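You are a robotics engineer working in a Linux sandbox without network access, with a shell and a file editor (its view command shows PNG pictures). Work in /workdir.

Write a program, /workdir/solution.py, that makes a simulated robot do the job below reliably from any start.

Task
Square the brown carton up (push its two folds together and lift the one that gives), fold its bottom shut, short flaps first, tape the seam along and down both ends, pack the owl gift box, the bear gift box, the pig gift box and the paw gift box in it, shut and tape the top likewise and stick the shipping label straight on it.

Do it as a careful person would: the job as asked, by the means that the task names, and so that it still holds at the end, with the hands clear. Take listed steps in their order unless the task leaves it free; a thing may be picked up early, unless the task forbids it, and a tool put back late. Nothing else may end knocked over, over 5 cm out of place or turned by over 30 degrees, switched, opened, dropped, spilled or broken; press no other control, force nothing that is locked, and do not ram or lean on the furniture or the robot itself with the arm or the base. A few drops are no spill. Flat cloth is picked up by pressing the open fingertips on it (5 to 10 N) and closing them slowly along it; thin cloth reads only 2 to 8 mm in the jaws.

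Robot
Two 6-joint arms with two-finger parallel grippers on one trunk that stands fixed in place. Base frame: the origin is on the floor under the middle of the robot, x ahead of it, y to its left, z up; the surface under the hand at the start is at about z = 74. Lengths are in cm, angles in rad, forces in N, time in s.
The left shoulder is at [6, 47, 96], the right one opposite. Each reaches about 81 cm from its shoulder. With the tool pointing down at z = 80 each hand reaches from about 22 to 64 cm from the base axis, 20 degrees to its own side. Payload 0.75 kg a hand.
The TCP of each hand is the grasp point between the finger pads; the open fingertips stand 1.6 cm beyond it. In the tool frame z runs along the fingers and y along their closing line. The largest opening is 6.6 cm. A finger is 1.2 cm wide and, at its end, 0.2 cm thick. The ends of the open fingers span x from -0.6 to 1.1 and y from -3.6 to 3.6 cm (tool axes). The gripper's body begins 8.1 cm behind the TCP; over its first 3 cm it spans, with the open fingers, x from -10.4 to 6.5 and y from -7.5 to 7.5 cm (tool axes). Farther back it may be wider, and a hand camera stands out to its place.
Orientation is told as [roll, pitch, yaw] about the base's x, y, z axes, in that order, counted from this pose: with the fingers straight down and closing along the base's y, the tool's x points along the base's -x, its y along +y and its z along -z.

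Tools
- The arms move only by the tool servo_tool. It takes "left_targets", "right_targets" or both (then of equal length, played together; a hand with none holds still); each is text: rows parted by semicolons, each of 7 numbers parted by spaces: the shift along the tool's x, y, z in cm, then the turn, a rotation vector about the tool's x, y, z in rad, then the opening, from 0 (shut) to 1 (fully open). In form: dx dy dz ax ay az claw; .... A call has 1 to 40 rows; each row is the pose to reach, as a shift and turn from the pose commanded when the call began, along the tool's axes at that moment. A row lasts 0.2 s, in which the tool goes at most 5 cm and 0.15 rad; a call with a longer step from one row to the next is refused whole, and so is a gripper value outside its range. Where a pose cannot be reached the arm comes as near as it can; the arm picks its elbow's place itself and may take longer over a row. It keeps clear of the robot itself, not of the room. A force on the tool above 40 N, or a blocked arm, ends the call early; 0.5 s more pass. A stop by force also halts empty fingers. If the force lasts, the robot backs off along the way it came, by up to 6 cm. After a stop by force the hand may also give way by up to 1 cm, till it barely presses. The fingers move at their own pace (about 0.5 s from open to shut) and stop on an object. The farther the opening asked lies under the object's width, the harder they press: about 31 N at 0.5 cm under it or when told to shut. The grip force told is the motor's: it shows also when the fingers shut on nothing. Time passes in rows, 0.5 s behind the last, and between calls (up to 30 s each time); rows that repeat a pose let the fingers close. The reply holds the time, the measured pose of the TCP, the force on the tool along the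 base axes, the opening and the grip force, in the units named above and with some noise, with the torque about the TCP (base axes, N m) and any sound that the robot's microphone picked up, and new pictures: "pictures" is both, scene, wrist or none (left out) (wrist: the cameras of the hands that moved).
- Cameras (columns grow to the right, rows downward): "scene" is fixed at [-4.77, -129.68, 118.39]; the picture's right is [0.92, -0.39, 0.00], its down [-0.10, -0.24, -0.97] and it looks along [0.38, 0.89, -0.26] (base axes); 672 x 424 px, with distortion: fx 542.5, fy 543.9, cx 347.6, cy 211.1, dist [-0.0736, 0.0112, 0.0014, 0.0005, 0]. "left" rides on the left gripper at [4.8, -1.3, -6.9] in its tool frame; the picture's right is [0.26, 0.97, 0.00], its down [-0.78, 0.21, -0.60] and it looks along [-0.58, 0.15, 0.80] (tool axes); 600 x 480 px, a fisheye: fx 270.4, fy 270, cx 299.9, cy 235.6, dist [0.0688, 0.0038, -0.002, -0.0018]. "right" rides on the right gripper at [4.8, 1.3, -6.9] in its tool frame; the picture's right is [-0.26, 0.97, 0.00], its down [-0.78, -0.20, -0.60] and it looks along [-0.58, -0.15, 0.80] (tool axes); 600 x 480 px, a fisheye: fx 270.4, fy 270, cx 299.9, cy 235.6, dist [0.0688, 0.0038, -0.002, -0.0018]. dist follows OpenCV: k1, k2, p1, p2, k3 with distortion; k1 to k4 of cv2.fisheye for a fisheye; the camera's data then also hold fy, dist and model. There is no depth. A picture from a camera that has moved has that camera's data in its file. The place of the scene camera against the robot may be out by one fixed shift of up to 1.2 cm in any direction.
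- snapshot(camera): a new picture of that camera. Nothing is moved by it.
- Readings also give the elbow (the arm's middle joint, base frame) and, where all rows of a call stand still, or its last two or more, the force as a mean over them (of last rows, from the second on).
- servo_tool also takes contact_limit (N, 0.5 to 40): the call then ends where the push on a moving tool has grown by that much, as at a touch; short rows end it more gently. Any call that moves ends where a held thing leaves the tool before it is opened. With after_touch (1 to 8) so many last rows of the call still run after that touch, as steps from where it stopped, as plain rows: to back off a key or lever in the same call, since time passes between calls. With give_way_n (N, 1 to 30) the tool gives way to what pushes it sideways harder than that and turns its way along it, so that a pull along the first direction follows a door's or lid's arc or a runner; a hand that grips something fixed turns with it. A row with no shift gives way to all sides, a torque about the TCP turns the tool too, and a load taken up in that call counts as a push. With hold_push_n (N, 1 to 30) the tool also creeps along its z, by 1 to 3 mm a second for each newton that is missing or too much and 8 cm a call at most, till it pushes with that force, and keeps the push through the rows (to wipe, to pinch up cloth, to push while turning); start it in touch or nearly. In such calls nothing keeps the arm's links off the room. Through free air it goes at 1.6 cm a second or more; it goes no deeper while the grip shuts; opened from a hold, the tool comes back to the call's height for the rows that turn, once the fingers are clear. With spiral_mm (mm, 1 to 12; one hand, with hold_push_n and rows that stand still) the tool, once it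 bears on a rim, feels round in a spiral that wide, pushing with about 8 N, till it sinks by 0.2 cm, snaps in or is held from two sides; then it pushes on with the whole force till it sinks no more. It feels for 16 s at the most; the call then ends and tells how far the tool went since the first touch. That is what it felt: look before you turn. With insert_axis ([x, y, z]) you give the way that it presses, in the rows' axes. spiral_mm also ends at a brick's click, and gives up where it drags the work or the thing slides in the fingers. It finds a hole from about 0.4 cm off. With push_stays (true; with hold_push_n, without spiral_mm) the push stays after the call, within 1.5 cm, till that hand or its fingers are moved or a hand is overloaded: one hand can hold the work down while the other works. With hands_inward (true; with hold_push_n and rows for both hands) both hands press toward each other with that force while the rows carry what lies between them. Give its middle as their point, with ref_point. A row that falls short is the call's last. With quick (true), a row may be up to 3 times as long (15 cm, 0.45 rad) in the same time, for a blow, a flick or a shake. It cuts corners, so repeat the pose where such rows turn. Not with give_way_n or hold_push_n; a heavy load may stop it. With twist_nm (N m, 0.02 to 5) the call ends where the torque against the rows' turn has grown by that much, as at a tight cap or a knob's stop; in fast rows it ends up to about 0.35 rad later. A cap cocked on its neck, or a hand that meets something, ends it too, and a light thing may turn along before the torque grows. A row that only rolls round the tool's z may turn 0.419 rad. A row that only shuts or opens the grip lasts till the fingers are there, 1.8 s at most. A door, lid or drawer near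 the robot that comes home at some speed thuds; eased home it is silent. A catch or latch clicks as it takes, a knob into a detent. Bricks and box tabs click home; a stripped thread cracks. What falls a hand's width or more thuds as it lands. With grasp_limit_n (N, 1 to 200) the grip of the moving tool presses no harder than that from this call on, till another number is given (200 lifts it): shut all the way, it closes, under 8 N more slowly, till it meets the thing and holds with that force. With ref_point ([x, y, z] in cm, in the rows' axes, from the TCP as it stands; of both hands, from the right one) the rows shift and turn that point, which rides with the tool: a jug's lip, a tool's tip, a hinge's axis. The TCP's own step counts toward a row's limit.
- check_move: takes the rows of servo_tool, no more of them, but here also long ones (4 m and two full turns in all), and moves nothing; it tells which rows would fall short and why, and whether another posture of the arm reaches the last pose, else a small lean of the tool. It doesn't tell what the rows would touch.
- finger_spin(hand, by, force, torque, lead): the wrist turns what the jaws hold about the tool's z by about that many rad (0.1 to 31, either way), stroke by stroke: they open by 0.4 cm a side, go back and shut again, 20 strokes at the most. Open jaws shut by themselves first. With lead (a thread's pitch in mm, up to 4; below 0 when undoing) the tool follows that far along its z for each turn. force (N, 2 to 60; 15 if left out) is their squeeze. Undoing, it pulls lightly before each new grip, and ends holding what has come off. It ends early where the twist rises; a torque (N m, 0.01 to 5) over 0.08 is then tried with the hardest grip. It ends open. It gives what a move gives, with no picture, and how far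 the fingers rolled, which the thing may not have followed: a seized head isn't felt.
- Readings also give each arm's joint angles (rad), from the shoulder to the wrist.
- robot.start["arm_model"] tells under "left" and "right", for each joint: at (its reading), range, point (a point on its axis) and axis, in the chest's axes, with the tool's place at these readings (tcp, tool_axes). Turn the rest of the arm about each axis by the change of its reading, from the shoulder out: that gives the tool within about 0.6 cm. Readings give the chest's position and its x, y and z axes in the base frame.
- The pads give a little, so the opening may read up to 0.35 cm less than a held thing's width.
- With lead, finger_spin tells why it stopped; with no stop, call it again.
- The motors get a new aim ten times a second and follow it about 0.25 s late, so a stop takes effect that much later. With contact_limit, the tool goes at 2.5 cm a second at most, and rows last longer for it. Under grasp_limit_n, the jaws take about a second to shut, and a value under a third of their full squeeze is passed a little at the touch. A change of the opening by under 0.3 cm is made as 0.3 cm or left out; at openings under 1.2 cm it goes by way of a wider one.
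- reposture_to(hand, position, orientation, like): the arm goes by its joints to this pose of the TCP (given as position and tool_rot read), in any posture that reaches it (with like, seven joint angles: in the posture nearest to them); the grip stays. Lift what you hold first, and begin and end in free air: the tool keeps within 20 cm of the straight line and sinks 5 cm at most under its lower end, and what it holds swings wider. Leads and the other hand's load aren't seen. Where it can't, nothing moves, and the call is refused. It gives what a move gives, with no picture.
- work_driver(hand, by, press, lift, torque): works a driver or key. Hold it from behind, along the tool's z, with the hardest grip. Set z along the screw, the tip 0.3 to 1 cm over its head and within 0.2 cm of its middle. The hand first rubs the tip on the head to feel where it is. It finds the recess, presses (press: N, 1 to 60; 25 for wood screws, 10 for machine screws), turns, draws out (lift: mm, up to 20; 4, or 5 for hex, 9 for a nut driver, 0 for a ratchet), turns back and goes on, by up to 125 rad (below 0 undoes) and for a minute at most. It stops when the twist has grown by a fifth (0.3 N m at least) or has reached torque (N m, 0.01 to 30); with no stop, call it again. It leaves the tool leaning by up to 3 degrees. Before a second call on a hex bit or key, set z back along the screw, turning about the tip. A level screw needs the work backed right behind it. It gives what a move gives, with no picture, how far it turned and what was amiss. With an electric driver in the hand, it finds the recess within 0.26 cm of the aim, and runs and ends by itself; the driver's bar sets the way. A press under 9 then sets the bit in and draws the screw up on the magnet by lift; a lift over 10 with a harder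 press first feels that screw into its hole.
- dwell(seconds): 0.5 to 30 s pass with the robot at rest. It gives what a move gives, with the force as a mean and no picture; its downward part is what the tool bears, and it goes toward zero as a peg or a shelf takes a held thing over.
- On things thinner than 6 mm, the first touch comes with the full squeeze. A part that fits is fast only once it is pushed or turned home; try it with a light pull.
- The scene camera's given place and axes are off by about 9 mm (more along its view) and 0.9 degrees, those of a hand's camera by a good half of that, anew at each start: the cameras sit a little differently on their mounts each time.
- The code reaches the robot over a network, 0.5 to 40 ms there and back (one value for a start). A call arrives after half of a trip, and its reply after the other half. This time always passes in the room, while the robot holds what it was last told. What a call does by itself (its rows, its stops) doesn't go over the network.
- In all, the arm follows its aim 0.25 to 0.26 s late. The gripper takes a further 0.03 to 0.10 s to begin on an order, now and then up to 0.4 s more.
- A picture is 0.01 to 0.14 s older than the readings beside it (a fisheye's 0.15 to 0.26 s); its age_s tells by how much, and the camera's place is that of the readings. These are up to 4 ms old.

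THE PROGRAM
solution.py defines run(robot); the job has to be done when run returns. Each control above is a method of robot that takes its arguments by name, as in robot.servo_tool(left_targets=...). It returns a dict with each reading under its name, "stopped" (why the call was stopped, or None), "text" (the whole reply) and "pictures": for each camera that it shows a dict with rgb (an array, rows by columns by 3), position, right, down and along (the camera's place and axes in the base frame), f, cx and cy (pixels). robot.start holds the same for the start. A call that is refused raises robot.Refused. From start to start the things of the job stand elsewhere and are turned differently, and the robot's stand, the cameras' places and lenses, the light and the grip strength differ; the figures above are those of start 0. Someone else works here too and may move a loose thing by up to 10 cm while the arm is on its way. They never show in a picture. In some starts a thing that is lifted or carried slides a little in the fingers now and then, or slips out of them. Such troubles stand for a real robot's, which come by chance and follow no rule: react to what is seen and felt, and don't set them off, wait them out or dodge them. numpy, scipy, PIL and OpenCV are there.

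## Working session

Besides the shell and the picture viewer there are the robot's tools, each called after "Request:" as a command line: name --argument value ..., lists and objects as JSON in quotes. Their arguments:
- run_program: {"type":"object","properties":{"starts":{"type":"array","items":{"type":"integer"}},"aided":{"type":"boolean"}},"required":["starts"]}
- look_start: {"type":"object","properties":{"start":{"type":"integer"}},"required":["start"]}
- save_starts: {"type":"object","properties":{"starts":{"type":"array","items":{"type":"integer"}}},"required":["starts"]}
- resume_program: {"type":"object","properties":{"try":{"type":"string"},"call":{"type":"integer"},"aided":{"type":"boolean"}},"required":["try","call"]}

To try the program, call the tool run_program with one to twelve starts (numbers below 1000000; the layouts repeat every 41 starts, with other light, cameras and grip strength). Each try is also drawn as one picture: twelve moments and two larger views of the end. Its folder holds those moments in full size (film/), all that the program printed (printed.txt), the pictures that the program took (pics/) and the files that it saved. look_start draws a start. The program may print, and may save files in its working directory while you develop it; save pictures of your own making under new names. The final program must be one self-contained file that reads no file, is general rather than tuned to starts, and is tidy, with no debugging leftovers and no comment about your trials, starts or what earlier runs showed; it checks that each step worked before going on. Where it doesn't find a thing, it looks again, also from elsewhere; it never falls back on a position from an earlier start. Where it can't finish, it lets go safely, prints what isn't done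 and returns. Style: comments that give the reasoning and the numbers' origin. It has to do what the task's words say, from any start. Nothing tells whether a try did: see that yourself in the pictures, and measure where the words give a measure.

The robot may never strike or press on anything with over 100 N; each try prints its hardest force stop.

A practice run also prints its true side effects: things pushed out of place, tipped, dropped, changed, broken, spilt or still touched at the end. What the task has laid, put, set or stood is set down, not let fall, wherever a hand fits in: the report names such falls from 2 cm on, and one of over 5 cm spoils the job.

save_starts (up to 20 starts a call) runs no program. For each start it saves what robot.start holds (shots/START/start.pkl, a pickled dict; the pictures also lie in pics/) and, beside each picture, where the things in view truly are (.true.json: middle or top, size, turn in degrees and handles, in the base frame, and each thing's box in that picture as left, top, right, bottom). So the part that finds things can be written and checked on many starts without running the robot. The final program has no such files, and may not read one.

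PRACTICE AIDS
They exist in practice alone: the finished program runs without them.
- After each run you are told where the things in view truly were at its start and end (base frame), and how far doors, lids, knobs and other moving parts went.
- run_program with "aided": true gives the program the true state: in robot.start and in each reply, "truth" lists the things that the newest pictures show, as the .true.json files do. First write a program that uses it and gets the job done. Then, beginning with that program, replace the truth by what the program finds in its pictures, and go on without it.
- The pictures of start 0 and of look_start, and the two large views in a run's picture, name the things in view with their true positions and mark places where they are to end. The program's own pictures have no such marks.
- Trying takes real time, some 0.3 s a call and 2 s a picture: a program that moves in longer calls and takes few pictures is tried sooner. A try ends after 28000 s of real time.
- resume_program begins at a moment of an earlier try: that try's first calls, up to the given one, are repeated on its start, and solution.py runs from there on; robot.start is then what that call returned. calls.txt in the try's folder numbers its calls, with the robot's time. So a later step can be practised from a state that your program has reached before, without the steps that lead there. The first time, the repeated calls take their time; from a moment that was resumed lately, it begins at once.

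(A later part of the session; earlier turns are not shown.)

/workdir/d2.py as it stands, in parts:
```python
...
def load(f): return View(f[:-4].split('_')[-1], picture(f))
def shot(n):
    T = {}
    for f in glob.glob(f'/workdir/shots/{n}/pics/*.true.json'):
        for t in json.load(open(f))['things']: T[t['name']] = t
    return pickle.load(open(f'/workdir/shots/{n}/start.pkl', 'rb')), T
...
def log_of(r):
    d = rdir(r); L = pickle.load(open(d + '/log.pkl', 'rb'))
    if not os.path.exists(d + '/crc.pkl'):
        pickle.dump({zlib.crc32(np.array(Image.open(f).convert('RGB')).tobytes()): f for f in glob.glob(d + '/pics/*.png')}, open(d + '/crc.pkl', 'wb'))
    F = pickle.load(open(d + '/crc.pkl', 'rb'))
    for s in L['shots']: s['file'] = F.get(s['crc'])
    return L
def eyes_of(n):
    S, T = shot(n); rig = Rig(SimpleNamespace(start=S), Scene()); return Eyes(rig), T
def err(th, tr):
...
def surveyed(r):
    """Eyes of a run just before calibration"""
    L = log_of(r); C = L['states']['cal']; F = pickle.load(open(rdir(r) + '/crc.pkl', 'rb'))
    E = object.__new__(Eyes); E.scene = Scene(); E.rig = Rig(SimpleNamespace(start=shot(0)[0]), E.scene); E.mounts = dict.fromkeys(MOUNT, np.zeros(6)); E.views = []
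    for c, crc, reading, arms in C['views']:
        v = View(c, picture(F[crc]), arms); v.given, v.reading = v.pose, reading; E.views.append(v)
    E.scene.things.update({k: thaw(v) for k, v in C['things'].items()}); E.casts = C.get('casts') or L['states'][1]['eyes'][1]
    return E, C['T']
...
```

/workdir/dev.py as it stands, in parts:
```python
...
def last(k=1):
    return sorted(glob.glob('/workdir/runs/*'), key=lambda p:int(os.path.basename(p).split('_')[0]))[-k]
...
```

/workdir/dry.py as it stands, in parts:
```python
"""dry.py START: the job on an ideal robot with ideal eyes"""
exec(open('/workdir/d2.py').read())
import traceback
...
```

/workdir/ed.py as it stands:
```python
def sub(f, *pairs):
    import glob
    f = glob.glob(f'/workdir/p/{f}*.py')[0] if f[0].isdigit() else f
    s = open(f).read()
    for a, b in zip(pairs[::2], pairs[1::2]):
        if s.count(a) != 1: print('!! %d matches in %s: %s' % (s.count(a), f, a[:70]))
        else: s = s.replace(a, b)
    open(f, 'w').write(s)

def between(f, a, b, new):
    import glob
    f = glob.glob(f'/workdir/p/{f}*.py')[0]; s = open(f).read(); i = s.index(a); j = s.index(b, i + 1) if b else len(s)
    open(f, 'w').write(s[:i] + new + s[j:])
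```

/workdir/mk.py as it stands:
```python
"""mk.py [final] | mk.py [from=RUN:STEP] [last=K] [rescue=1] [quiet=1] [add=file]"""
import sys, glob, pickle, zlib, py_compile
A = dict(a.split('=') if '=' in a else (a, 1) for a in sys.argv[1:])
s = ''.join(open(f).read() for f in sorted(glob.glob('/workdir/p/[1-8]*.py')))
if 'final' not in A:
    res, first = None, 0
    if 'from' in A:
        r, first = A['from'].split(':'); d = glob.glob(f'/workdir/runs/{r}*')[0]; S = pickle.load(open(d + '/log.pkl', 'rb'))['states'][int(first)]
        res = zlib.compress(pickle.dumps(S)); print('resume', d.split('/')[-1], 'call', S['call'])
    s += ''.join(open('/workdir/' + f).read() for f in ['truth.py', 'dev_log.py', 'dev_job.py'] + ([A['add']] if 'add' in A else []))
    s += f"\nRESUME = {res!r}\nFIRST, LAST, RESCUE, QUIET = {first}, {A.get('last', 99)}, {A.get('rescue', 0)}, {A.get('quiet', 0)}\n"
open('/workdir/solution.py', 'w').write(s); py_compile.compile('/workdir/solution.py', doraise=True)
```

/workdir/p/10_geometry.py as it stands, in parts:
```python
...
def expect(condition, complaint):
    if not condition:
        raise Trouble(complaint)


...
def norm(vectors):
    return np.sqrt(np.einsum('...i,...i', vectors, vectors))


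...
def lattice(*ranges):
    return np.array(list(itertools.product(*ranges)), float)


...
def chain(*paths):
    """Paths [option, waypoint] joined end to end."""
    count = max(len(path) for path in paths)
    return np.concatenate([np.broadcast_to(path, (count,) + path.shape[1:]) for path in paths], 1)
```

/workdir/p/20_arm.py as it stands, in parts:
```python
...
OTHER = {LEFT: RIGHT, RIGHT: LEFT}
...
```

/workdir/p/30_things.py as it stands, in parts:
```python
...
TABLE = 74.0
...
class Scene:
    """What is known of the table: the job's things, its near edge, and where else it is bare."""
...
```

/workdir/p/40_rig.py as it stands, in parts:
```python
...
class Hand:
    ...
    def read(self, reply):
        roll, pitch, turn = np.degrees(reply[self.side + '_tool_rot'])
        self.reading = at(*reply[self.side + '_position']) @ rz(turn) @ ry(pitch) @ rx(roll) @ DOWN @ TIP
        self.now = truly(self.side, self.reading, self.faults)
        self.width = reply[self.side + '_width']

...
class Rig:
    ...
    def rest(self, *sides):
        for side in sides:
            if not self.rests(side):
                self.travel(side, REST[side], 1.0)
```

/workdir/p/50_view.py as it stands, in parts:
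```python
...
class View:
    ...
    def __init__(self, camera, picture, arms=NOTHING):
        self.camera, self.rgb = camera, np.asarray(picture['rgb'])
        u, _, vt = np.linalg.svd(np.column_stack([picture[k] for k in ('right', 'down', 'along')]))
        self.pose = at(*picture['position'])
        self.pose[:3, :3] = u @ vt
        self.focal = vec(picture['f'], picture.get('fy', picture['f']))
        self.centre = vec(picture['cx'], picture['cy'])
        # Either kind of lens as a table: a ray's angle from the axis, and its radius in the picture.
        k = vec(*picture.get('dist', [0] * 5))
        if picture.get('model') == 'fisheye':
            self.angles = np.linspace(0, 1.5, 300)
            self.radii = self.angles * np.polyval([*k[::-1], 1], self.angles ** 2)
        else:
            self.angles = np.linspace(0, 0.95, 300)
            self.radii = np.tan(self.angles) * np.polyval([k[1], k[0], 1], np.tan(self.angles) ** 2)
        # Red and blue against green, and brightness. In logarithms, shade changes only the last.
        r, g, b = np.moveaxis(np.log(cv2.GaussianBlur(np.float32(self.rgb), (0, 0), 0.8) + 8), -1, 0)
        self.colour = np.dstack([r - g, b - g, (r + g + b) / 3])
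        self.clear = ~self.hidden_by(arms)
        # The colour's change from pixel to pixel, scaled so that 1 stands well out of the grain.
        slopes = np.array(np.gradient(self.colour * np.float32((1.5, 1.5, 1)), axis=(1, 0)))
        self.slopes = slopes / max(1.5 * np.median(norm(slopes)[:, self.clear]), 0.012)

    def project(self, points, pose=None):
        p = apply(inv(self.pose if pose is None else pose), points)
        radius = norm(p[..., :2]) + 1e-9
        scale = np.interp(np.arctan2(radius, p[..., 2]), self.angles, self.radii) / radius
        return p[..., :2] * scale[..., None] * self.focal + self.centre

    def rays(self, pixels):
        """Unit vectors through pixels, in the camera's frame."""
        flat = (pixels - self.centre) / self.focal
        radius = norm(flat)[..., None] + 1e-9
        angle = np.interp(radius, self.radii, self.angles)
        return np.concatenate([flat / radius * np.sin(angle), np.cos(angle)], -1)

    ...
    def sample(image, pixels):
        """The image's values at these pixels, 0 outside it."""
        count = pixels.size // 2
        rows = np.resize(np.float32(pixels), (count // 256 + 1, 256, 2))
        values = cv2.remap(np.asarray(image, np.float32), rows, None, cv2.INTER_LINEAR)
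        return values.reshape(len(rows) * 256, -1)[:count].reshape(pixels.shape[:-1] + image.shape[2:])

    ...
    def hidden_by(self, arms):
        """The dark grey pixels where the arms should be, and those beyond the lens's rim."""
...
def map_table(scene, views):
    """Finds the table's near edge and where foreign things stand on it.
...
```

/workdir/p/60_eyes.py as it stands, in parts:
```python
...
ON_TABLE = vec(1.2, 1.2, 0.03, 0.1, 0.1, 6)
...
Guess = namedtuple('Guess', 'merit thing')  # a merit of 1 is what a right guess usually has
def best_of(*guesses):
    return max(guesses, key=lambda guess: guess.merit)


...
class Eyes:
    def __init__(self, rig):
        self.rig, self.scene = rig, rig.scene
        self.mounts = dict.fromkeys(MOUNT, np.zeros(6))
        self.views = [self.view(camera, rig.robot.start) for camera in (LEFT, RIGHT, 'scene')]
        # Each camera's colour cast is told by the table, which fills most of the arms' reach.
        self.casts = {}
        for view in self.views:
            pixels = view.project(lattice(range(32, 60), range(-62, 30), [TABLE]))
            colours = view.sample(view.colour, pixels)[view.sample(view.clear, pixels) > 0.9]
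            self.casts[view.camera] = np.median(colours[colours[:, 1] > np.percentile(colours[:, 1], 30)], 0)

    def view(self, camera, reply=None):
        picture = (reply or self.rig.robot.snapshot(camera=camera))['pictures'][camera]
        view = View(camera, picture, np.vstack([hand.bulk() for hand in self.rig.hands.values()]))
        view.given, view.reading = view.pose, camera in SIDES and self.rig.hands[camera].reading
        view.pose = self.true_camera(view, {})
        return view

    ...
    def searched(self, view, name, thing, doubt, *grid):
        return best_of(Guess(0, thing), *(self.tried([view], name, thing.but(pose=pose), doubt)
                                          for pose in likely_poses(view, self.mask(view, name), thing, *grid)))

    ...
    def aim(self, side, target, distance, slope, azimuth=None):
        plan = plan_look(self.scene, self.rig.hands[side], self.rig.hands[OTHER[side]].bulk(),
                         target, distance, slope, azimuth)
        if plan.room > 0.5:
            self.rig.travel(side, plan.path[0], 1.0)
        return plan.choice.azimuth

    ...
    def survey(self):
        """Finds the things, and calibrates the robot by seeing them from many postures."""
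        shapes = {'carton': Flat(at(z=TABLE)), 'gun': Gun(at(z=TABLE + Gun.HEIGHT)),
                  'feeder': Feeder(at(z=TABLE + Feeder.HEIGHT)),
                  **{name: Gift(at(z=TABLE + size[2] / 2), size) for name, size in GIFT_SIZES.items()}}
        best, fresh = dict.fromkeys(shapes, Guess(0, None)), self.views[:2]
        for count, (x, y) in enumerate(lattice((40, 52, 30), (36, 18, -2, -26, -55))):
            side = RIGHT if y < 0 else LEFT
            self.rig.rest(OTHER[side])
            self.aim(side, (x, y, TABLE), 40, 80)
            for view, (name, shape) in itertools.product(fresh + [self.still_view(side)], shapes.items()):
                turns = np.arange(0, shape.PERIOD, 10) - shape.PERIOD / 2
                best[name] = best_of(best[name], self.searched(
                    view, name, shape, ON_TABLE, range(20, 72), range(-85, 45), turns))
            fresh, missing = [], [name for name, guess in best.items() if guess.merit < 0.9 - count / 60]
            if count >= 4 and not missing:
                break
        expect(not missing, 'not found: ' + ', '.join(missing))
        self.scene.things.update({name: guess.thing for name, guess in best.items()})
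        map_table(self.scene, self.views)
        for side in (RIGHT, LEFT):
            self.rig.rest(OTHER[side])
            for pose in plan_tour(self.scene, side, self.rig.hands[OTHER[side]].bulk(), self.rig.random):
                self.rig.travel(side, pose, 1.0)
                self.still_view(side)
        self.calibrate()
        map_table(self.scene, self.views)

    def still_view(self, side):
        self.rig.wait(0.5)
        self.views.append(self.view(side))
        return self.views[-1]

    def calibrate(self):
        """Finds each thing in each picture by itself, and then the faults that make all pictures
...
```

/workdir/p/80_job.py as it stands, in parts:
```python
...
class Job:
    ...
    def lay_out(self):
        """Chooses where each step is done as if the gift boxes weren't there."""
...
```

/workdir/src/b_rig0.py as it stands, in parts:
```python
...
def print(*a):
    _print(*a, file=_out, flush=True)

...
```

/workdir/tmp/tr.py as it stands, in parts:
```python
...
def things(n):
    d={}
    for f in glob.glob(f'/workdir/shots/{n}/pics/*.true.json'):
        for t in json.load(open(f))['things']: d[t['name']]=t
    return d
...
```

```bash
cd /workdir && export OMP_NUM_THREADS=1 OPENBLAS_NUM_THREADS=1; cat > tmp/e.py <<'E'
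from ed import *
between('50', "        # Red and blue against green", "    def project(", '''        self.clear = ~self.hidden_by(arms)

    @property
    @lru_cache(maxsize=3)
    def colour(self):
        """Red and blue against green, and brightness. In logarithms, shade changes only the last."""
        r, g, b = np.moveaxis(np.log(cv2.GaussianBlur(np.float32(self.rgb), (0, 0), 0.8) + 8), -1, 0)
        return np.dstack([r - g, b - g, (r + g + b) / 3])

    @property
    @lru_cache(maxsize=3)
    def slopes(self):
        """The colour's change from pixel to pixel, scaled so that 1 stands well out of the grain."""
        slopes = np.array(np.gradient(self.colour * np.float32((1.5, 1.5, 1)), axis=(1, 0)))
        return slopes / max(1.5 * np.median(norm(slopes)[:, self.clear]), 0.012)

''')
between('60', "        self.views = [self.view(camera, rig.robot.start)", "    def view(self", '''        self.views, self.casts = [], {}

''')
between('60', "        best, fresh = dict.fromkeys(shapes", "        expect(not missing", '''        self.views = [self.view(camera) for camera in (LEFT, RIGHT, 'scene')]
        looks = map(self.look_down, lattice((40, 52, 30), (36, 18, -2, -26, -55), [TABLE]))
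        first = self.views[:2] + list(itertools.islice(looks, 5))
        self.find_casts()
        best = dict.fromkeys(shapes, Guess(0, None))
        for count, view in enumerate(itertools.chain(first, looks), 1):
            for name, shape in shapes.items():
                turns = np.arange(0, shape.PERIOD, 10) - shape.PERIOD / 2
                best[name] = best_of(best[name], self.searched(
                    view, name, shape, ON_TABLE, range(20, 72), range(-85, 45), turns))
            missing = [name for name, guess in best.items() if guess.merit < 0.95 - count / 60]
            if count >= len(first) and not missing:
                break
''')
sub('60', "    def still_view(self, side):", '''    def look_down(self, spot):
        side = RIGHT if spot[1] < 0 else LEFT
        self.rig.rest(OTHER[side])
        self.aim(side, spot, 40, 80)
        return self.still_view(side)

    def find_casts(self):
        """Each camera's colour cast is told by the table. The carton is the yellowest third of it."""
        ground, seen = lattice(range(30, 60), range(-62, 30), [TABLE]), {}
        for view in self.views:
            pixels = view.project(ground)
            seen.setdefault(view.camera, []).extend(
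                view.sample(view.colour, pixels)[view.sample(view.clear, pixels) > 0.9])
        for camera, colours in seen.items():
            self.casts[camera] = np.median(sorted(colours, key=lambda c: c[1])[len(colours) // 3:], 0)

    def still_view(self, side):''')
sub('/workdir/d2.py', "rig = Rig(SimpleNamespace(start=S), Scene()); return Eyes(rig), T", "rig = Rig(SimpleNamespace(start=S), Scene()); E = Eyes(rig); E.views = [E.view(c, S) for c in (LEFT, RIGHT, 'scene')]; E.find_casts(); return E, T")
E
PYTHONPATH=. python3 tmp/e.py;  python3 - <<'E'
exec(open('d2.py').read())
import resource
def m(tag): print(tag, resource.getrusage(0).ru_maxrss//1024,'MB', round(time.process_time(),1),'s')
m('start'); E,T=surveyed((81,3)); m('views'); E.calibrate(); m('cal'); map_table(E.scene,E.views); m('map')
j=Job(SimpleNamespace(Refused=KeyError,start=shot(3)[0])); j.things.update(E.scene.things); j.scene.edge,j.scene.bare=E.scene.edge,E.scene.bare; j.lay_out(); m('lay')
for s in (1,3,4,5):
    E,T=surveyed((81,s)); old=dict(E.casts); E.views=E.views[:8]; E.find_casts(); print(s,[ (E.casts[c]-old[c]) for c in old])
L=log_of((82,12)); E,T=eyes_of(12); E.views+=[load(s['file']) for s in L['shots'][:8] if s['file'] and s['reply']['t']>1][:5]; E.find_casts(); print(E.casts)
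E
python3 mk.py quiet=1; (for i in $(seq 40); do free -m | sed -n 2p | awk '{printf "%s ", $3}'; sleep 30; done > tmp/mem.txt 2>&1 &)
```

```text
start 87 MB 0.3 s
views 177 MB 1.3 s
cal 211 MB 18.8 s
map 272 MB 19.5 s
lay 375 MB 47.1 s
1 [array([-0.  ,  0.01,  0.02], dtype=float32), array([-0.01,  0.  , -0.  ], dtype=float32), array([-0.  ,  0.  , -0.02], dtype=float32)]
3 [array([-0.  ,  0.01, -0.04], dtype=float32), array([-0.01,  0.01,  0.06], dtype=float32), array([-0.  ,  0.  , -0.02], dtype=float32)]
4 [array([-0.  ,  0.  ,  0.05], dtype=float32), array([-0.04,  0.02, -0.02], dtype=float32), array([-0.  ,  0.  , -0.03], dtype=float32)]
5 [array([-0.  ,  0.  ,  0.01], dtype=float32), array([-0.01,  0.01,  0.01], dtype=float32), array([-0.  ,  0.  , -0.02], dtype=float32)]
{'left': array([ 0.07, -0.06,  4.88], dtype=float32), 'right': array([ 0.01, -0.06,  4.89], dtype=float32), 'scene': array([ 0.06, -0.09,  4.79], dtype=float32)}
```

Request:
run_program --starts '[2,6,7,11,12,18,22,26]' --aided true

```text
start 2: the program ran to its end; ended at 629 s after 328 calls; force stops 0; side effects: none; picture: runs/083_start2/film.png
truly, at the start (base frame, cm): brown carton middle [51.5, -18.0, 74.2], turned -90.0 degrees; owl gift box middle [53.6, -0.2, 76.1], turned -90.0 degrees; brown carton inside top [47.0, -18.0, 82.3], turned -90.0 degrees; bear gift box middle [46.4, 17.4, 75.6], turned -177.0 degrees; pig gift box middle [59.1, 17.7, 75.7], turned 119.0 degrees; paw gift box middle [45.8, 4.8, 75.4], turned -158.0 degrees; shipping label middle [63.5, 6.5, 81.5], turned -90.0 degrees; brown carton left bottom flap middle [42.8, -15.0, 74.8], turned to 0.0 degrees (shut 90.0, open 0.0); brown carton front bottom flap middle [42.4,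 -18.0, 74.2], turned to 0.0 degrees (shut 90.0, open 0.0); brown carton left wall middle [51.5, -15.0, 74.8], turned to 2.0 degrees (shut 90.0, open 0.0); brown carton back bottom flap middle [42.4, -34.0, 75.1], turned to 0.0 degrees (shut 90.0, open 0.0); brown carton right bottom flap middle [42.7, -37.0, 74.5], turned to -0.0 degrees (shut 90.0, open 0.0); brown carton back wall middle [51.5, -34.0, 75.1], turned to 178.0 degrees (shut 90.0, open 0.0); brown carton left top flap middle [60.2, -15.0, 74.8], turned to 0.0 degrees (shut 90.0, open 0.0); brown carton front top flap middle [60.6, -18.0, 74.2], turned to 0.0 degrees (shut 90.0, open 0.0); brown carton right wall middle [51.5, -37.0, 74.5], turned to 2.0 degrees (shut 90.0, open 0.0)
truly, at the end (base frame, cm): brown carton middle [47.7, -5.5, 87.1], turned 132.0 degrees; owl gift box middle [61.6, 34.0, 76.1], turned -60.0 degrees; brown carton inside top [41.6, -11.0, 91.6], turned 132.0 degrees; bear gift box middle [41.6, 32.4, 75.6], turned 120.0 degrees; pig gift box middle [65.9, 22.0, 75.7], turned 115.0 degrees; paw gift box middle [53.8, 28.1, 75.4], turned -149.0 degrees; shipping label middle [63.5, 6.5, 81.5], turned -90.0 degrees; brown carton back bottom flap middle [35.4, -16.3, 96.3], turned to 0.0 degrees (shut 90.0, open 0.0); brown carton back wall middle [35.4, -16.3, 87.1], turned to 90.5 degrees (shut 90.0, open 0.0); brown carton left bottom flap middle [46.3, -16.2, 91.7], turned to 91.9 degrees (shut 90.0, open 0.0); brown carton left wall middle [49.0, -19.3, 87.1], turned to 89.5 degrees (shut 90.0, open 0.0); little owl middle [41.5, 46.0, 75.9], turned -90.0 degrees; brown carton right bottom flap middle [36.8, -5.6, 92.2], turned to 85.1 degrees (shut 90.0, open 0.0);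 brown carton back top flap middle [35.5, -16.3, 78.0], turned to 0.9 degrees (shut 90.0, open 0.0); picket fence middle [49.5, 47.5, 75.9], turned -90.0 degrees; brown carton front bottom flap middle [47.7, -5.5, 96.3], turned to 0.1 degrees (shut 90.0, open 0.0)
truly, parts that move: brown carton left bottom flap turns from 90 (shut) to 0 (open) degrees: 0 at the start, 0 to 150.8 on the way, 91.9 at the end; brown carton front bottom flap turns from 90 (shut) to 0 (open) degrees: 0 at the start, 0 to 0.3 on the way, 0.1 at the end; brown carton left wall turns from 90 (shut) to 0 (open) degrees: 2 at the start, 2 to 135 on the way, 89.5 at the end; brown carton back bottom flap turns from 90 (shut) to 0 (open) degrees: 0 at the start, -6.6 to 0.2 on the way, 0 at the end; brown carton right bottom flap turns from 90 (shut) to 0 (open) degrees: -0 at the start, -0 to 141.3 on the way, 85.1 at the end; brown carton back wall turns from 90 (shut) to 0 (open) degrees: 178 at the start, 45 to 178 on the way, 90.5 at the end; brown carton left top flap turns from 90 (shut) to 0 (open) degrees: 0 at the start, -0.2 to 0.1 on the way, -0.2 at the end; brown carton front top flap turns from 90 (shut) to 0 (open) degrees: 0 at the start, 0 to 1.8 on the way, 0.9 at the end
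Could not make room: the pig box is not under the hand
Could not square the carton up: stopped in row 5 (right hand): the arm was blocked; the commanded pose is now the measured one
Could not fold the short bottom flaps: left hand out of reach, approached as far as the arm can
Could not fold the short bottom flaps: there is no room for the hands at the carton
Could not fold the short bottom flaps: there is no room for the hands at the carton
Not done: fold the short bottom flaps; fold the long bottom flaps; tape the bottom; turn it over; open its top; pack the owl gift box; pack the pig gift box; pack the paw gift box; pack the bear gift box; fold the short top flaps; fold the long top flaps; tape the top; take the label; lay the label on; press the label down

start 6: the program ran to its end; ended at 406 s after 216 calls; force stops 0; side effects: none; picture: runs/083_start6/film.png
truly, at the start (base frame, cm): brown carton middle [45.6, -7.8, 74.2], turned -72.0 degrees; owl gift box middle [44.1, 33.7, 76.1], turned 160.0 degrees; brown carton inside top [41.3, -9.2, 82.3], turned -72.0 degrees; bear gift box middle [37.2, 18.2, 75.6], turned -119.0 degrees; pig gift box middle [52.2, 16.1, 75.7], turned 73.0 degrees; paw gift box middle [45.3, 23.8, 75.4], turned 89.0 degrees; shipping label middle [56.4, 29.9, 81.5], turned -111.0 degrees; brown carton left bottom flap middle [36.3, -7.7, 74.8], turned to 0.0 degrees (shut 90.0, open 0.0); brown carton front bottom flap middle [36.9, -10.6, 74.2], turned to 0.0 degrees (shut 90.0, open 0.0); brown carton left wall middle [44.6, -4.9, 74.8], turned to 2.0 degrees (shut 90.0, open 0.0); label feeder middle [58.9, 28.9, 77.7], turned -111.0 degrees; brown carton back bottom flap middle [41.9, -25.8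, 75.1], turned to 0.0 degrees (shut 90.0, open 0.0); brown carton right bottom flap middle [43.2, -28.5, 74.5], turned to -0.0 degrees (shut 90.0, open 0.0); brown carton back wall middle [50.6, -22.9, 75.1], turned to 178.0 degrees (shut 90.0, open 0.0); brown carton left top flap middle [52.9, -2.1, 74.8], turned to 0.0 degrees (shut 90.0, open 0.0); brown carton front top flap middle [54.2, -4.9, 74.2], turned to 0.0 degrees (shut 90.0, open 0.0)
truly, at the end (base frame, cm): brown carton middle [45.4, -4.7, 74.2], turned -72.0 degrees; owl gift box middle [44.1, 33.7, 76.1], turned 160.0 degrees; brown carton inside top [41.2, -6.0, 82.3], turned -72.0 degrees; bear gift box middle [36.0, 42.0, 75.6], turned -160.0 degrees; paw gift box middle [46.3, 42.1, 75.4], turned 20.0 degrees; shipping label middle [56.4, 29.9, 81.5], turned -111.0 degrees; brown carton right bottom flap middle [42.8, -25.4, 74.5], turned to 0.0 degrees (shut 90.0, open 0.0); brown carton back bottom flap middle [41.6, -22.7, 75.1], turned to 0.3 degrees (shut 90.0, open 0.0); little owl middle [36.5, 61.0, 75.9], turned -90.0 degrees; brown carton right wall middle [51.2, -22.8, 74.5], turned to 2.0 degrees (shut 90.0, open 0.0); brown carton back wall middle [50.3, -19.9, 75.1], turned to 178.0 degrees (shut 90.0, open 0.0); label feeder middle [58.9, 28.9, 77.7], turned -111.0 degrees; red tape gun middle [57.8, -43.3, 76.9], turned 29.0 degrees; picket fence middle [44.5, 62.5, 75.9], turned -90.0 degrees
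truly, parts that move: brown carton left bottom flap turns from 90 (shut) to 0 (open) degrees: 0 at the start, 0 to 0.3 on the way, 0.3 at the end; brown carton front bottom flap turns from 90 (shut) to 0 (open) degrees: 0 at the start, 0 to 0.1 on the way, 0.1 at the end; brown carton left wall turns from 90 (shut) to 0 (open) degrees: 2 at the start, 2 to 2.4 on the way, 2 at the end; brown carton back bottom flap turns from 90 (shut) to 0 (open) degrees: 0 at the start, -0.2 to 0.4 on the way, 0.3 at the end; brown carton right bottom flap turns from 90 (shut) to 0 (open) degrees: -0 at the start, -0 to 0.3 on the way, 0 at the end; brown carton back wall turns from 90 (shut) to 0 (open) degrees: 178 at the start, 177.6 to 178 on the way, 178 at the end; brown carton left top flap turns from 90 (shut) to 0 (open) degrees: 0 at the start, 0 to 0.4 on the way, 0.3 at the end; brown carton front top flap turns from 90 (shut) to 0 (open) degrees: 0 at the start, 0 to 0.1 on the way, 0 at the end
Could not square the carton up: stopped in row 4 (right hand): the arm was blocked; the commanded pose is now the measured one
Could not square the carton up: stopped in row 4 (right hand): the arm was blocked; the commanded pose is now the measured one
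Could not square the carton up: stopped in row 4 (right hand): the arm was blocked; the commanded pose is now the measured one
Not done: square the carton up; stand it up; fold the short bottom flaps; fold the long bottom flaps; tape the bottom; turn it over; open its top; pack the owl gift box; pack the pig gift box; pack the paw gift box; pack the bear gift box; fold the short top flaps; fold the long top flaps; tape the top; take the label; lay the label on; press the label down

start 7: the program ran to its end; ended at 695 s after 322 calls; force stops 0; side effects: none; picture: runs/083_start7/film.png
truly, at the start (base frame, cm): brown carton middle [41.5, -18.0, 74.2], turned -90.0 degrees; owl gift box middle [45.4, 19.7, 76.1], turned 169.0 degrees; brown carton inside top [37.0, -18.0, 82.3], turned -90.0 degrees; bear gift box middle [30.8, 16.7, 75.6], turned 104.0 degrees; pig gift box middle [44.1, -1.3, 75.7], turned 10.0 degrees; paw gift box middle [41.7, 8.1, 75.4], turned -12.0 degrees; shipping label middle [53.5, 6.5, 81.5], turned -90.0 degrees; brown carton left bottom flap middle [32.8, -15.0, 74.8], turned to 0.0 degrees (shut 90.0, open 0.0); brown carton front bottom flap middle [32.4, -18.0, 74.2], turned to 0.0 degrees (shut 90.0, open 0.0); brown carton left wall middle [41.5, -15.0, 74.8], turned to 2.0 degrees (shut 90.0, open 0.0); brown carton back bottom flap middle [32.4, -34.0, 75.1], turned to 0.0 degrees (shut 90.0, open 0.0); brown carton back wall middle [41.5, -34.0, 75.1], turned to 178.0 degrees (shut 90.0, open 0.0); brown carton right bottom flap middle [32.7, -37.0, 74.5], turned to -0.0 degrees (shut 90.0, open 0.0); brown carton right wall middle [41.5, -37.0, 74.5], turned to 2.0 degrees (shut 90.0, open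 0.0); brown carton left top flap middle [50.2, -15.0, 74.8], turned to 0.0 degrees (shut 90.0, open 0.0); brown carton front top flap middle [50.6, -18.0, 74.2], turned to 0.0 degrees (shut 90.0, open 0.0)
truly, at the end (base frame, cm): brown carton middle [41.8, -1.4, 87.1], turned 141.0 degrees; owl gift box middle [51.9, 30.0, 76.1], turned -180.0 degrees; brown carton inside top [36.6, -7.7, 91.6], turned 141.0 degrees; bear gift box middle [62.0, 38.2, 75.6], turned 120.0 degrees; shipping label middle [53.5, 6.5, 81.5], turned -90.0 degrees; brown carton back bottom flap middle [34.2, -11.1, 92.2], turned to 90.5 degrees (shut 90.0, open 0.0); brown carton back wall middle [31.6, -14.2, 87.1], turned to 89.2 degrees (shut 90.0, open 0.0); brown carton left bottom flap middle [42.2, -12.4, 91.5], turned to 95.0 degrees (shut 90.0, open 0.0); brown carton left wall middle [45.3, -14.9, 87.1], turned to 90.8 degrees (shut 90.0, open 0.0); brown carton front bottom flap middle [39.2, -4.6, 92.2], turned to 90.5 degrees (shut 90.0, open 0.0); brown carton back top flap middle [31.6, -14.2, 78.0], turned to -0.5 degrees (shut 90.0, open 0.0); brown carton right bottom flap middle [31.2, -3.2, 91.5], turned to 94.6 degrees (shut 90.0, open 0.0); brown carton left top flap middle [45.3, -14.9, 78.4], turned to 0.0 degrees (shut 90.0, open 0.0); brown carton right wall middle [28.1, -0.7, 87.1], turned to 90.8 degrees (shut 90.0, open 0.0)
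truly, parts that move: brown carton left bottom flap turns from 90 (shut) to 0 (open) degrees: 0 at the start, 0 to 151.1 on the way, 95 at the end; brown carton front bottom flap turns from 90 (shut) to 0 (open) degrees: 0 at the start, 0 to 90.5 on the way, 90.5 at the end; brown carton left wall turns from 90 (shut) to 0 (open) degrees: 2 at the start, 2 to 135 on the way, 90.8 at the end; brown carton back bottom flap turns from 90 (shut) to 0 (open) degrees: 0 at the start, -4.7 to 90.6 on the way, 90.5 at the end; brown carton back wall turns from 90 (shut) to 0 (open) degrees: 178 at the start, 45 to 178 on the way, 89.2 at the end; brown carton right bottom flap turns from 90 (shut) to 0 (open) degrees: -0 at the start, -0 to 153.6 on the way, 94.6 at the end; brown carton right wall turns from 90 (shut) to 0 (open) degrees: 2 at the start, 2 to 135 on the way, 90.8 at the end; brown carton left top flap turns from 90 (shut) to 0 (open) degrees: 0 at the start, 0 to 0 on the way, 0 at the end
Could not make room: the pig box is not under the hand
Could not tape the bottom: stopped in row 39 (right hand): the held thing left the tool; the commanded pose is now the measured one
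Could not tape the bottom: the gun is not found
Could not tape the bottom: the gun is not found
Not done: tape the bottom; turn it over; open its top; pack the owl gift box; pack the pig gift box; pack the paw gift box; pack the bear gift box; fold the short top flaps; fold the long top flaps; tape the top; take the label; lay the label on; press the label down

start 11: the program ran to its end; ended at 451 s after 241 calls; force stops 0; side effects: none; picture: runs/083_start11/film.png
truly, at the start (base frame, cm): brown carton middle [38.7, -21.7, 74.2], turned -66.0 degrees; owl gift box middle [39.7, 21.0, 76.1], turned -83.0 degrees; brown carton inside top [34.7, -23.5, 82.3], turned -66.0 degrees; bear gift box middle [30.7, 11.9, 75.6], turned -129.0 degrees; pig gift box middle [34.7, 31.2, 75.7], turned -66.0 degrees; paw gift box middle [34.1, 1.0, 75.4], turned -74.0 degrees; shipping label middle [43.2, 4.0, 81.5], turned -84.0 degrees; label feeder middle [45.7, 4.3, 77.7], turned -84.0 degrees; brown carton left wall middle [37.5, -18.9, 74.8], turned to 2.0 degrees (shut 90.0, open 0.0); brown carton left bottom flap middle [29.5, -22.5, 74.8], turned to 0.0 degrees (shut 90.0, open 0.0); brown carton front bottom flap middle [30.4, -25.4, 74.2], turned to 0.0 degrees (shut 90.0, open 0.0); brown carton back wall middle [45.3, -36.3, 75.1], turned to 178.0 degrees (shut 90.0, open 0.0); brown carton back bottom flap middle [36.9, -40.0, 75.1], turned to 0.0 degrees (shut 90.0, open 0.0); brown carton left top flap middle [45.5, -15.3, 74.8], turned to 0.0 degrees (shut 90.0, open 0.0); brown carton front top flap middle [47.1, -17.9, 74.2], turned to 0.0 degrees (shut 90.0, open 0.0); brown carton back top flap middle [53.6, -32.5, 75.1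], turned to 0.0 degrees (shut 90.0, open 0.0)
truly, at the end (base frame, cm): brown carton middle [38.7, -21.7, 74.2], turned -66.0 degrees; owl gift box middle [33.8, 22.0, 76.1], turned -119.0 degrees; brown carton inside top [34.7, -23.5, 82.3], turned -66.0 degrees; bear gift box middle [30.7, 11.9, 75.6], turned -129.0 degrees; pig gift box middle [62.0, -48.0, 75.7], turned -170.0 degrees; paw gift box middle [57.8, -16.3, 75.4], turned -80.0 degrees; shipping label middle [43.2, 4.0, 81.5], turned -84.0 degrees; brown carton back bottom flap middle [36.9, -40.0, 75.1], turned to 0.0 degrees (shut 90.0, open 0.0); little owl middle [31.5, 51.0, 75.9], turned -90.0 degrees; brown carton front bottom flap middle [30.4, -25.4, 74.2], turned to 0.0 degrees (shut 90.0, open 0.0); brown carton back wall middle [45.3, -36.3, 75.1], turned to 178.0 degrees (shut 90.0, open 0.0); brown carton left bottom flap middle [29.5, -22.5, 74.8], turned to 0.0 degrees (shut 90.0, open 0.0); picket fence middle [39.5, 52.5, 75.9], turned -90.0 degrees; brown carton left wall middle [37.5, -18.9, 74.8], turned to 2.0 degrees (shut 90.0, open 0.0); picket fence middle [47.0, 51.0, 75.9], turned -90.0 degrees; brown carton back top flap middle [53.6, -32.5, 75.1], turned to 0.0 degrees (shut 90.0, open 0.0)
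truly, parts that move: brown carton left wall turns from 90 (shut) to 0 (open) degrees: 2 at the start, 2 to 2 on the way, 2 at the end; brown carton left bottom flap turns from 90 (shut) to 0 (open) degrees: 0 at the start, 0 to 0 on the way, 0 at the end; brown carton front bottom flap turns from 90 (shut) to 0 (open) degrees: 0 at the start, 0 to 0 on the way, 0 at the end; brown carton back wall turns from 90 (shut) to 0 (open) degrees: 178 at the start, 178 to 178 on the way, 178 at the end; brown carton back bottom flap turns from 90 (shut) to 0 (open) degrees: 0 at the start, 0 to 0 on the way, 0 at the end; brown carton left top flap turns from 90 (shut) to 0 (open) degrees: 0 at the start, 0 to 0 on the way, 0 at the end; brown carton front top flap turns from 90 (shut) to 0 (open) degrees: 0 at the start, 0 to 0 on the way, 0 at the end; brown carton back top flap turns from 90 (shut) to 0 (open) degrees: 0 at the start, 0 to 0 on the way, 0 at the end
Could not make room: a finger met the owl box
Could not make room: a finger met the owl box
Could not make room: a finger met the owl box
Not done: make room; square the carton up; stand it up; fold the short bottom flaps; fold the long bottom flaps; tape the bottom; turn it over; open its top; pack the owl gift box; pack the pig gift box; pack the paw gift box; pack the bear gift box; fold the short top flaps; fold the long top flaps; tape the top; take the label; lay the label on; press the label down

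start 12: the program ran to its end; ended at 1442 s after 709 calls; force stops 0; side effects: pk label is still touched; picture: runs/083_start12/film.png
truly, at the start (base frame, cm): owl gift box middle [38.2, 13.8, 76.1], turned -116.0 degrees; brown carton inside top [41.6, -26.9, 82.3], turned -87.0 degrees; bear gift box middle [27.1, 4.7, 75.6], turned 105.0 degrees; pig gift box middle [44.4, -7.4, 75.7], turned 113.0 degrees; paw gift box middle [27.5, -18.2, 75.4], turned 1.0 degrees; shipping label middle [53.9, -4.2, 81.5], turned -91.0 degrees; brown carton back bottom flap middle [37.8, -43.1, 75.1], turned to 0.0 degrees (shut 90.0, open 0.0); brown carton back wall middle [46.9, -42.6, 75.1], turned to 178.0 degrees (shut 90.0, open 0.0); brown carton right bottom flap middle [38.3, -46.1, 74.5], turned to -0.0 degrees (shut 90.0, open 0.0); brown carton right wall middle [47.1, -45.6, 74.5], turned to 2.0 degrees (shut 90.0, open 0.0); brown carton front bottom flap middle [36.9, -27.1, 74.2], turned to 0.0 degrees (shut 90.0, open 0.0); brown carton back top flap middle [56.0, -42.1, 75.1], turned to 0.0 degrees (shut 90.0, open 0.0); brown carton left bottom flap middle [37.1, -24.1, 74.8], turned to 0.0 degrees (shut 90.0, open 0.0); brown carton left wall middle [45.9, -23.6, 74.8], turned to 2.0 degrees (shut 90.0, open 0.0); brown carton left top flap middle [54.6, -23.1, 74.8], turned to 0.0 degrees (shut 90.0, open 0.0); red tape gun middle [46.8, -64.6, 76.9], turned 33.0 degrees
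truly, at the end (base frame, cm): brown carton middle [31.9, -17.9, 79.2], turned 141.0 degrees; brown carton inside top [37.0, -11.5, 74.8], turned 141.0 degrees; shipping label middle [30.9, -41.7, 103.4], turned -179.0 degrees; little owl middle [26.5, 36.0, 75.9], turned -90.0 degrees; picket fence middle [34.5, 37.5, 75.9], turned -90.0 degrees; brown carton front top flap middle [34.4, -14.7, 84.3], turned to 90.3 degrees (shut 90.0, open 0.0); picket fence middle [42.0, 36.0, 75.9], turned -90.0 degrees; brown carton left top flap middle [42.9, -16.0, 83.5], turned to 96.3 degrees (shut 90.0, open 0.0); cottage roof middle [46.0, 50.5, 78.3], turned -90.0 degrees; brown carton left wall middle [46.0, -18.7, 79.2], turned to 92.1 degrees (shut 90.0, open 0.0); brown carton back top flap middle [40.0, -8.7, 84.3], turned to 90.4 degrees (shut 90.0, open 0.0); brown carton right top flap middle [31.5, -7.4, 83.8], turned to 91.3 degrees (shut 90.0, open 0.0); brown carton right wall middle [28.5, -4.7, 79.2], turned to 92.1 degrees (shut 90.0, open 0.0); red tape gun middle [47.8, -64.7, 76.9], turned 31.0 degrees; brown carton back wall middle [42.5, -5.5, 79.2], turned to 87.9 degrees (shut 90.0, open 0.0)
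truly, parts that move: brown carton back bottom flap turns from 90 (shut) to 0 (open) degrees: 0 at the start, -5.8 to 90.4 on the way, 90 at the end; brown carton back wall turns from 90 (shut) to 0 (open) degrees: 178 at the start, 45 to 178 on the way, 87.9 at the end; brown carton right bottom flap turns from 90 (shut) to 0 (open) degrees: -0 at the start, -0 to 152.7 on the way, 89.7 at the end; brown carton right wall turns from 90 (shut) to 0 (open) degrees: 2 at the start, 2 to 135 on the way, 92.1 at the end; brown carton front bottom flap turns from 90 (shut) to 0 (open) degrees: 0 at the start, -2.5 to 90.4 on the way, 90 at the end; brown carton back top flap turns from 90 (shut) to 0 (open) degrees: 0 at the start, -74.9 to 90.5 on the way, 90.4 at the end; brown carton left bottom flap turns from 90 (shut) to 0 (open) degrees: 0 at the start, 0 to 151 on the way, 89.7 at the end; brown carton left wall turns from 90 (shut) to 0 (open) degrees: 2 at the start, 2 to 135 on the way, 92.1 at the end
Could not make room: the pig box is not under the hand
Could not press the label down: the label is not found
Could not press the label down: the label is not found
Could not press the label down: the label is not found
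Not done: press the label down

start 18: the program ran to its end; ended at 281 s after 155 calls; force stops 0; side effects: none; picture: runs/083_start18/film.png
truly, at the start (base frame, cm): brown carton middle [46.5, -13.0, 74.2], turned -90.0 degrees; owl gift box middle [49.5, 10.6, 76.1], turned 104.0 degrees; brown carton inside top [42.0, -13.0, 82.3], turned -90.0 degrees; bear gift box middle [48.0, 21.0, 75.6], turned -149.0 degrees; pig gift box middle [36.9, 7.4, 75.7], turned -16.0 degrees; paw gift box middle [38.5, 27.8, 75.4], turned -40.0 degrees; shipping label middle [58.5, 11.5, 81.5], turned -90.0 degrees; brown carton left bottom flap middle [37.8, -10.0, 74.8], turned to 0.0 degrees (shut 90.0, open 0.0); brown carton front bottom flap middle [37.4, -13.0, 74.2], turned to 0.0 degrees (shut 90.0, open 0.0); brown carton left wall middle [46.5, -10.0, 74.8], turned to 2.0 degrees (shut 90.0, open 0.0); brown carton back bottom flap middle [37.4, -29.0, 75.1], turned to 0.0 degrees (shut 90.0, open 0.0); label feeder middle [61.1, 11.5, 77.7], turned -90.0 degrees; brown carton right bottom flap middle [37.7, -32.0, 74.5], turned to -0.0 degrees (shut 90.0, open 0.0); brown carton back wall middle [46.5, -29.0, 75.1], turned to 178.0 degrees (shut 90.0, open 0.0); brown carton left top flap middle [55.2, -10.0, 74.8], turned to 0.0 degrees (shut 90.0, open 0.0); brown carton front top flap middle [55.6, -13.0, 74.2], turned to 0.0 degrees (shut 90.0, open 0.0)
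truly, at the end (base frame, cm): brown carton middle [46.5, -13.0, 74.2], turned -90.0 degrees; owl gift box middle [50.0, 10.6, 76.1], turned 103.0 degrees; brown carton inside top [42.0, -13.0, 82.3], turned -90.0 degrees; bear gift box middle [61.9, 42.5, 75.6], turned -80.0 degrees; pig gift box middle [57.7, 30.3, 75.7], turned -20.0 degrees; paw gift box middle [42.0, 35.9, 75.4], turned -40.0 degrees; shipping label middle [58.5, 11.5, 81.5], turned -90.0 degrees; brown carton back bottom flap middle [37.4, -29.0, 75.1], turned to 0.0 degrees (shut 90.0, open 0.0); brown carton right bottom flap middle [37.7, -32.0, 74.5], turned to -0.0 degrees (shut 90.0, open 0.0); little owl middle [36.5, 51.0, 75.9], turned -90.0 degrees; brown carton back wall middle [46.5, -29.0, 75.1], turned to 178.0 degrees (shut 90.0, open 0.0); brown carton right wall middle [46.5, -32.0, 74.5], turned to 2.0 degrees (shut 90.0, open 0.0); picket fence middle [44.5, 52.5, 75.9], turned -90.0 degrees; picket fence middle [52.0, 51.0, 75.9], turned -90.0 degrees; red tape gun middle [49.4, -56.1, 76.9], turned 10.0 degrees; brown carton right top flap middle [55.2, -32.0, 74.5], turned to -0.0 degrees (shut 90.0, open 0.0)
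truly, parts that move: brown carton left bottom flap turns from 90 (shut) to 0 (open) degrees: 0 at the start, 0 to 0 on the way, 0 at the end; brown carton front bottom flap turns from 90 (shut) to 0 (open) degrees: 0 at the start, 0 to 0 on the way, 0 at the end; brown carton left wall turns from 90 (shut) to 0 (open) degrees: 2 at the start, 2 to 2 on the way, 2 at the end; brown carton back bottom flap turns from 90 (shut) to 0 (open) degrees: 0 at the start, 0 to 0 on the way, 0 at the end; brown carton right bottom flap turns from 90 (shut) to 0 (open) degrees: -0 at the start, -0 to -0 on the way, -0 at the end; brown carton back wall turns from 90 (shut) to 0 (open) degrees: 178 at the start, 178 to 178 on the way, 178 at the end; brown carton left top flap turns from 90 (shut) to 0 (open) degrees: 0 at the start, 0 to 0 on the way, 0 at the end; brown carton front top flap turns from 90 (shut) to 0 (open) degrees: 0 at the start, 0 to 0 on the way, 0 at the end
Could not make room: a finger met the owl box
Could not make room: a finger met the owl box
Could not make room: a finger met the owl box
Not done: make room; square the carton up; stand it up; fold the short bottom flaps; fold the long bottom flaps; tape the bottom; turn it over; open its top; pack the owl gift box; pack the pig gift box; pack the paw gift box; pack the bear gift box; fold the short top flaps; fold the long top flaps; tape the top; take the label; lay the label on; press the label down

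start 22: the program ran to its end; ended at 489 s after 296 calls; force stops 0; side effects: none; picture: runs/083_start22/film.png
truly, at the start (base frame, cm): brown carton middle [47.5, -23.4, 74.2], turned -98.0 degrees; owl gift box middle [42.8, 20.2, 76.1], turned -93.0 degrees; brown carton inside top [43.1, -22.7, 82.3], turned -98.0 degrees; bear gift box middle [33.4, 13.7, 75.6], turned 97.0 degrees; pig gift box middle [40.8, 3.3, 75.7], turned 149.0 degrees; paw gift box middle [35.0, -6.0, 75.4], turned 57.0 degrees; shipping label middle [53.1, -1.0, 81.5], turned -59.0 degrees; brown carton left bottom flap middle [39.3, -19.2, 74.8], turned to 0.0 degrees (shut 90.0, open 0.0); brown carton front bottom flap middle [38.5, -22.1, 74.2], turned to 0.0 degrees (shut 90.0, open 0.0); brown carton left wall middle [48.0, -20.4, 74.8], turned to 2.0 degrees (shut 90.0, open 0.0); brown carton back bottom flap middle [36.2, -37.9, 75.1], turned to 0.0 degrees (shut 90.0, open 0.0); brown carton back wall middle [45.2, -39.2, 75.1], turned to 178.0 degrees (shut 90.0, open 0.0); label feeder middle [55.3, 0.4, 77.7], turned -59.0 degrees; brown carton right bottom flap middle [36.2, -40.9, 74.5], turned to -0.0 degrees (shut 90.0, open 0.0); brown carton left top flap middle [56.6, -21.7, 74.8], turned to 0.0 degrees (shut 90.0, open 0.0); brown carton front top flap middle [56.6, -24.7, 74.2], turned to 0.0 degrees (shut 90.0, open 0.0)
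truly, at the end (base frame, cm): brown carton middle [32.8, -30.1, 74.2], turned -69.0 degrees; owl gift box middle [55.4, 16.1, 76.1], turned -74.0 degrees; brown carton inside top [28.7, -31.7, 82.3], turned -69.0 degrees; bear gift box middle [63.2, 22.3, 75.6], turned 141.0 degrees; pig gift box middle [58.7, 31.8, 75.7], turned 120.0 degrees; paw gift box middle [41.5, 30.1, 75.4], turned 71.0 degrees; shipping label middle [53.1, -1.0, 81.5], turned -59.0 degrees; little owl middle [31.5, 41.0, 75.9], turned -90.0 degrees; picket fence middle [39.5, 42.5, 75.9], turned -90.0 degrees; brown carton back wall middle [38.6, -45.0, 75.1], turned to 178.0 degrees (shut 90.0, open 0.0); brown carton back bottom flap middle [30.1, -48.3, 75.1], turned to 0.0 degrees (shut 90.0, open 0.0); brown carton front bottom flap middle [24.3, -33.4, 74.2], turned to 0.0 degrees (shut 90.0, open 0.0); brown carton left wall middle [31.7, -27.3, 74.8], turned to 2.0 degrees (shut 90.0, open 0.0); brown carton left bottom flap middle [23.6, -30.5, 74.8], turned to 0.0 degrees (shut 90.0, open 0.0); picket fence middle [47.0, 41.0, 75.9], turned -90.0 degrees; brown carton back top flap middle [47.1, -41.7, 75.1], turned to 0.0 degrees (shut 90.0, open 0.0)
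truly, parts that move: brown carton left bottom flap turns from 90 (shut) to 0 (open) degrees: 0 at the start, 0 to 0 on the way, 0 at the end; brown carton front bottom flap turns from 90 (shut) to 0 (open) degrees: 0 at the start, 0 to 0 on the way, 0 at the end; brown carton left wall turns from 90 (shut) to 0 (open) degrees: 2 at the start, 2 to 2 on the way, 2 at the end; brown carton back bottom flap turns from 90 (shut) to 0 (open) degrees: 0 at the start, 0 to 0 on the way, 0 at the end; brown carton back wall turns from 90 (shut) to 0 (open) degrees: 178 at the start, 178 to 178 on the way, 178 at the end; brown carton right bottom flap turns from 90 (shut) to 0 (open) degrees: -0 at the start, -0 to -0 on the way, -0 at the end; brown carton left top flap turns from 90 (shut) to 0 (open) degrees: 0 at the start, 0 to 0 on the way, 0 at the end; brown carton front top flap turns from 90 (shut) to 0 (open) degrees: 0 at the start, 0 to 0 on the way, 0 at the end
Could not square the carton up: there is no room for the hands at the carton
Could not square the carton up: there is no room for the hands at the carton
Could not square the carton up: there is no room for the hands at the carton
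Not done: square the carton up; stand it up; fold the short bottom flaps; fold the long bottom flaps; tape the bottom; turn it over; open its top; pack the owl gift box; pack the pig gift box; pack the paw gift box; pack the bear gift box; fold the short top flaps; fold the long top flaps; tape the top; take the label; lay the label on; press the label down

start 26: the program ran to its end; ended at 682 s after 333 calls; force stops 1, the hardest at 42 N; side effects: none; picture: runs/083_start26/film.png
truly, at the start (base frame, cm): owl gift box middle [38.1, 4.4, 76.1], turned -123.0 degrees; brown carton inside top [32.0, -28.0, 82.3], turned -90.0 degrees; bear gift box middle [25.8, 10.2, 75.6], turned 73.0 degrees; pig gift box middle [53.4, -15.1, 75.7], turned -13.0 degrees; paw gift box middle [24.7, -1.7, 75.4], turned 66.0 degrees; shipping label middle [48.5, -3.5, 81.5], turned -90.0 degrees; cottage roof middle [46.0, 50.5, 78.3], turned -90.0 degrees; picket fence middle [34.5, 37.5, 75.9], turned -90.0 degrees; brown carton back wall middle [36.5, -44.0, 75.1], turned to 178.0 degrees (shut 90.0, open 0.0); picket fence middle [42.0, 36.0, 75.9], turned -90.0 degrees; brown carton back top flap middle [45.6, -44.0, 75.1], turned to 0.0 degrees (shut 90.0, open 0.0); brown carton right wall middle [36.5, -47.0, 74.5], turned to 2.0 degrees (shut 90.0, open 0.0); brown carton right top flap middle [45.2, -47.0, 74.5], turned to -0.0 degrees (shut 90.0, open 0.0); brown carton back bottom flap middle [27.4, -44.0, 75.1], turned to 0.0 degrees (shut 90.0, open 0.0); brown carton right bottom flap middle [27.8, -47.0, 74.5], turned to -0.0 degrees (shut 90.0, open 0.0); little owl middle [26.5, 36.0, 75.9], turned -90.0 degrees
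truly, at the end (base frame, cm): brown carton middle [42.6, -8.4, 87.1], turned 136.0 degrees; brown carton inside top [37.0, -14.3, 91.6], turned 136.0 degrees; paw gift box middle [34.0, 24.2, 75.4], turned 41.0 degrees; brown carton back bottom flap middle [33.5, -17.8, 94.6], turned to 53.3 degrees (shut 90.0, open 0.0); brown carton left bottom flap middle [42.1, -19.1, 92.0], turned to 87.7 degrees (shut 90.0, open 0.0); brown carton back wall middle [31.3, -20.1, 87.1], turned to 90.4 degrees (shut 90.0, open 0.0); brown carton left wall middle [45.1, -22.0, 87.1], turned to 89.6 degrees (shut 90.0, open 0.0); brown carton front bottom flap middle [40.4, -10.7, 94.6], turned to 53.3 degrees (shut 90.0, open 0.0); little owl middle [26.5, 36.0, 75.9], turned -90.0 degrees; brown carton right bottom flap middle [31.8, -9.4, 91.9], turned to 88.2 degrees (shut 90.0, open 0.0); picket fence middle [34.5, 37.5, 75.9], turned -90.0 degrees; brown carton back top flap middle [31.3, -20.1, 78.0], turned to 0.0 degrees (shut 90.0, open 0.0); brown carton left top flap middle [45.1, -22.0, 78.4], turned to 0.0 degrees (shut 90.0, open 0.0); brown carton right wall middle [28.9, -6.5, 87.1], turned to 89.6 degrees (shut 90.0, open 0.0); brown carton right top flap middle [28.9, -6.5, 78.4], turned to -0.0 degrees (shut 90.0, open 0.0); red tape gun middle [60.6, -56.2, 78.9], turned 98.0 degrees
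truly, parts that move: brown carton back wall turns from 90 (shut) to 0 (open) degrees: 178 at the start, 45 to 178 on the way, 90.4 at the end; brown carton back top flap turns from 90 (shut) to 0 (open) degrees: 0 at the start, -3.4 to 5.3 on the way, 0 at the end; brown carton right wall turns from 90 (shut) to 0 (open) degrees: 2 at the start, 2 to 135 on the way, 89.6 at the end; brown carton right top flap turns from 90 (shut) to 0 (open) degrees: -0 at the start, -0 to -0 on the way, -0 at the end; brown carton back bottom flap turns from 90 (shut) to 0 (open) degrees: 0 at the start, -7.3 to 90.3 on the way, 53.3 at the end; brown carton right bottom flap turns from 90 (shut) to 0 (open) degrees: -0 at the start, -0 to 145.3 on the way, 88.2 at the end; brown carton front bottom flap turns from 90 (shut) to 0 (open) degrees: 0 at the start, -4.1 to 90.3 on the way, 53.3 at the end; brown carton left bottom flap turns from 90 (shut) to 0 (open) degrees: 0 at the start, 0 to 141.9 on the way, 87.7 at the end
Could not fold the short bottom flaps: stopped in row 25 (left hand): the force on the tool passed its limit at 42 N (the readings are from after the stop); the commanded pose is now the measured one
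Could not tape the bottom: stopped in row 23 (right hand): the held thing left the tool; the commanded pose is now the measured one
Could not tape the bottom: the gun is not found
Could not tape the bottom: the gun is not found
Not done: tape the bottom; turn it over; open its top; pack the owl gift box; pack the pig gift box; pack the paw gift box; pack the bear gift box; fold the short top flaps; fold the long top flaps; tape the top; take the label; lay the label on; press the label down
```

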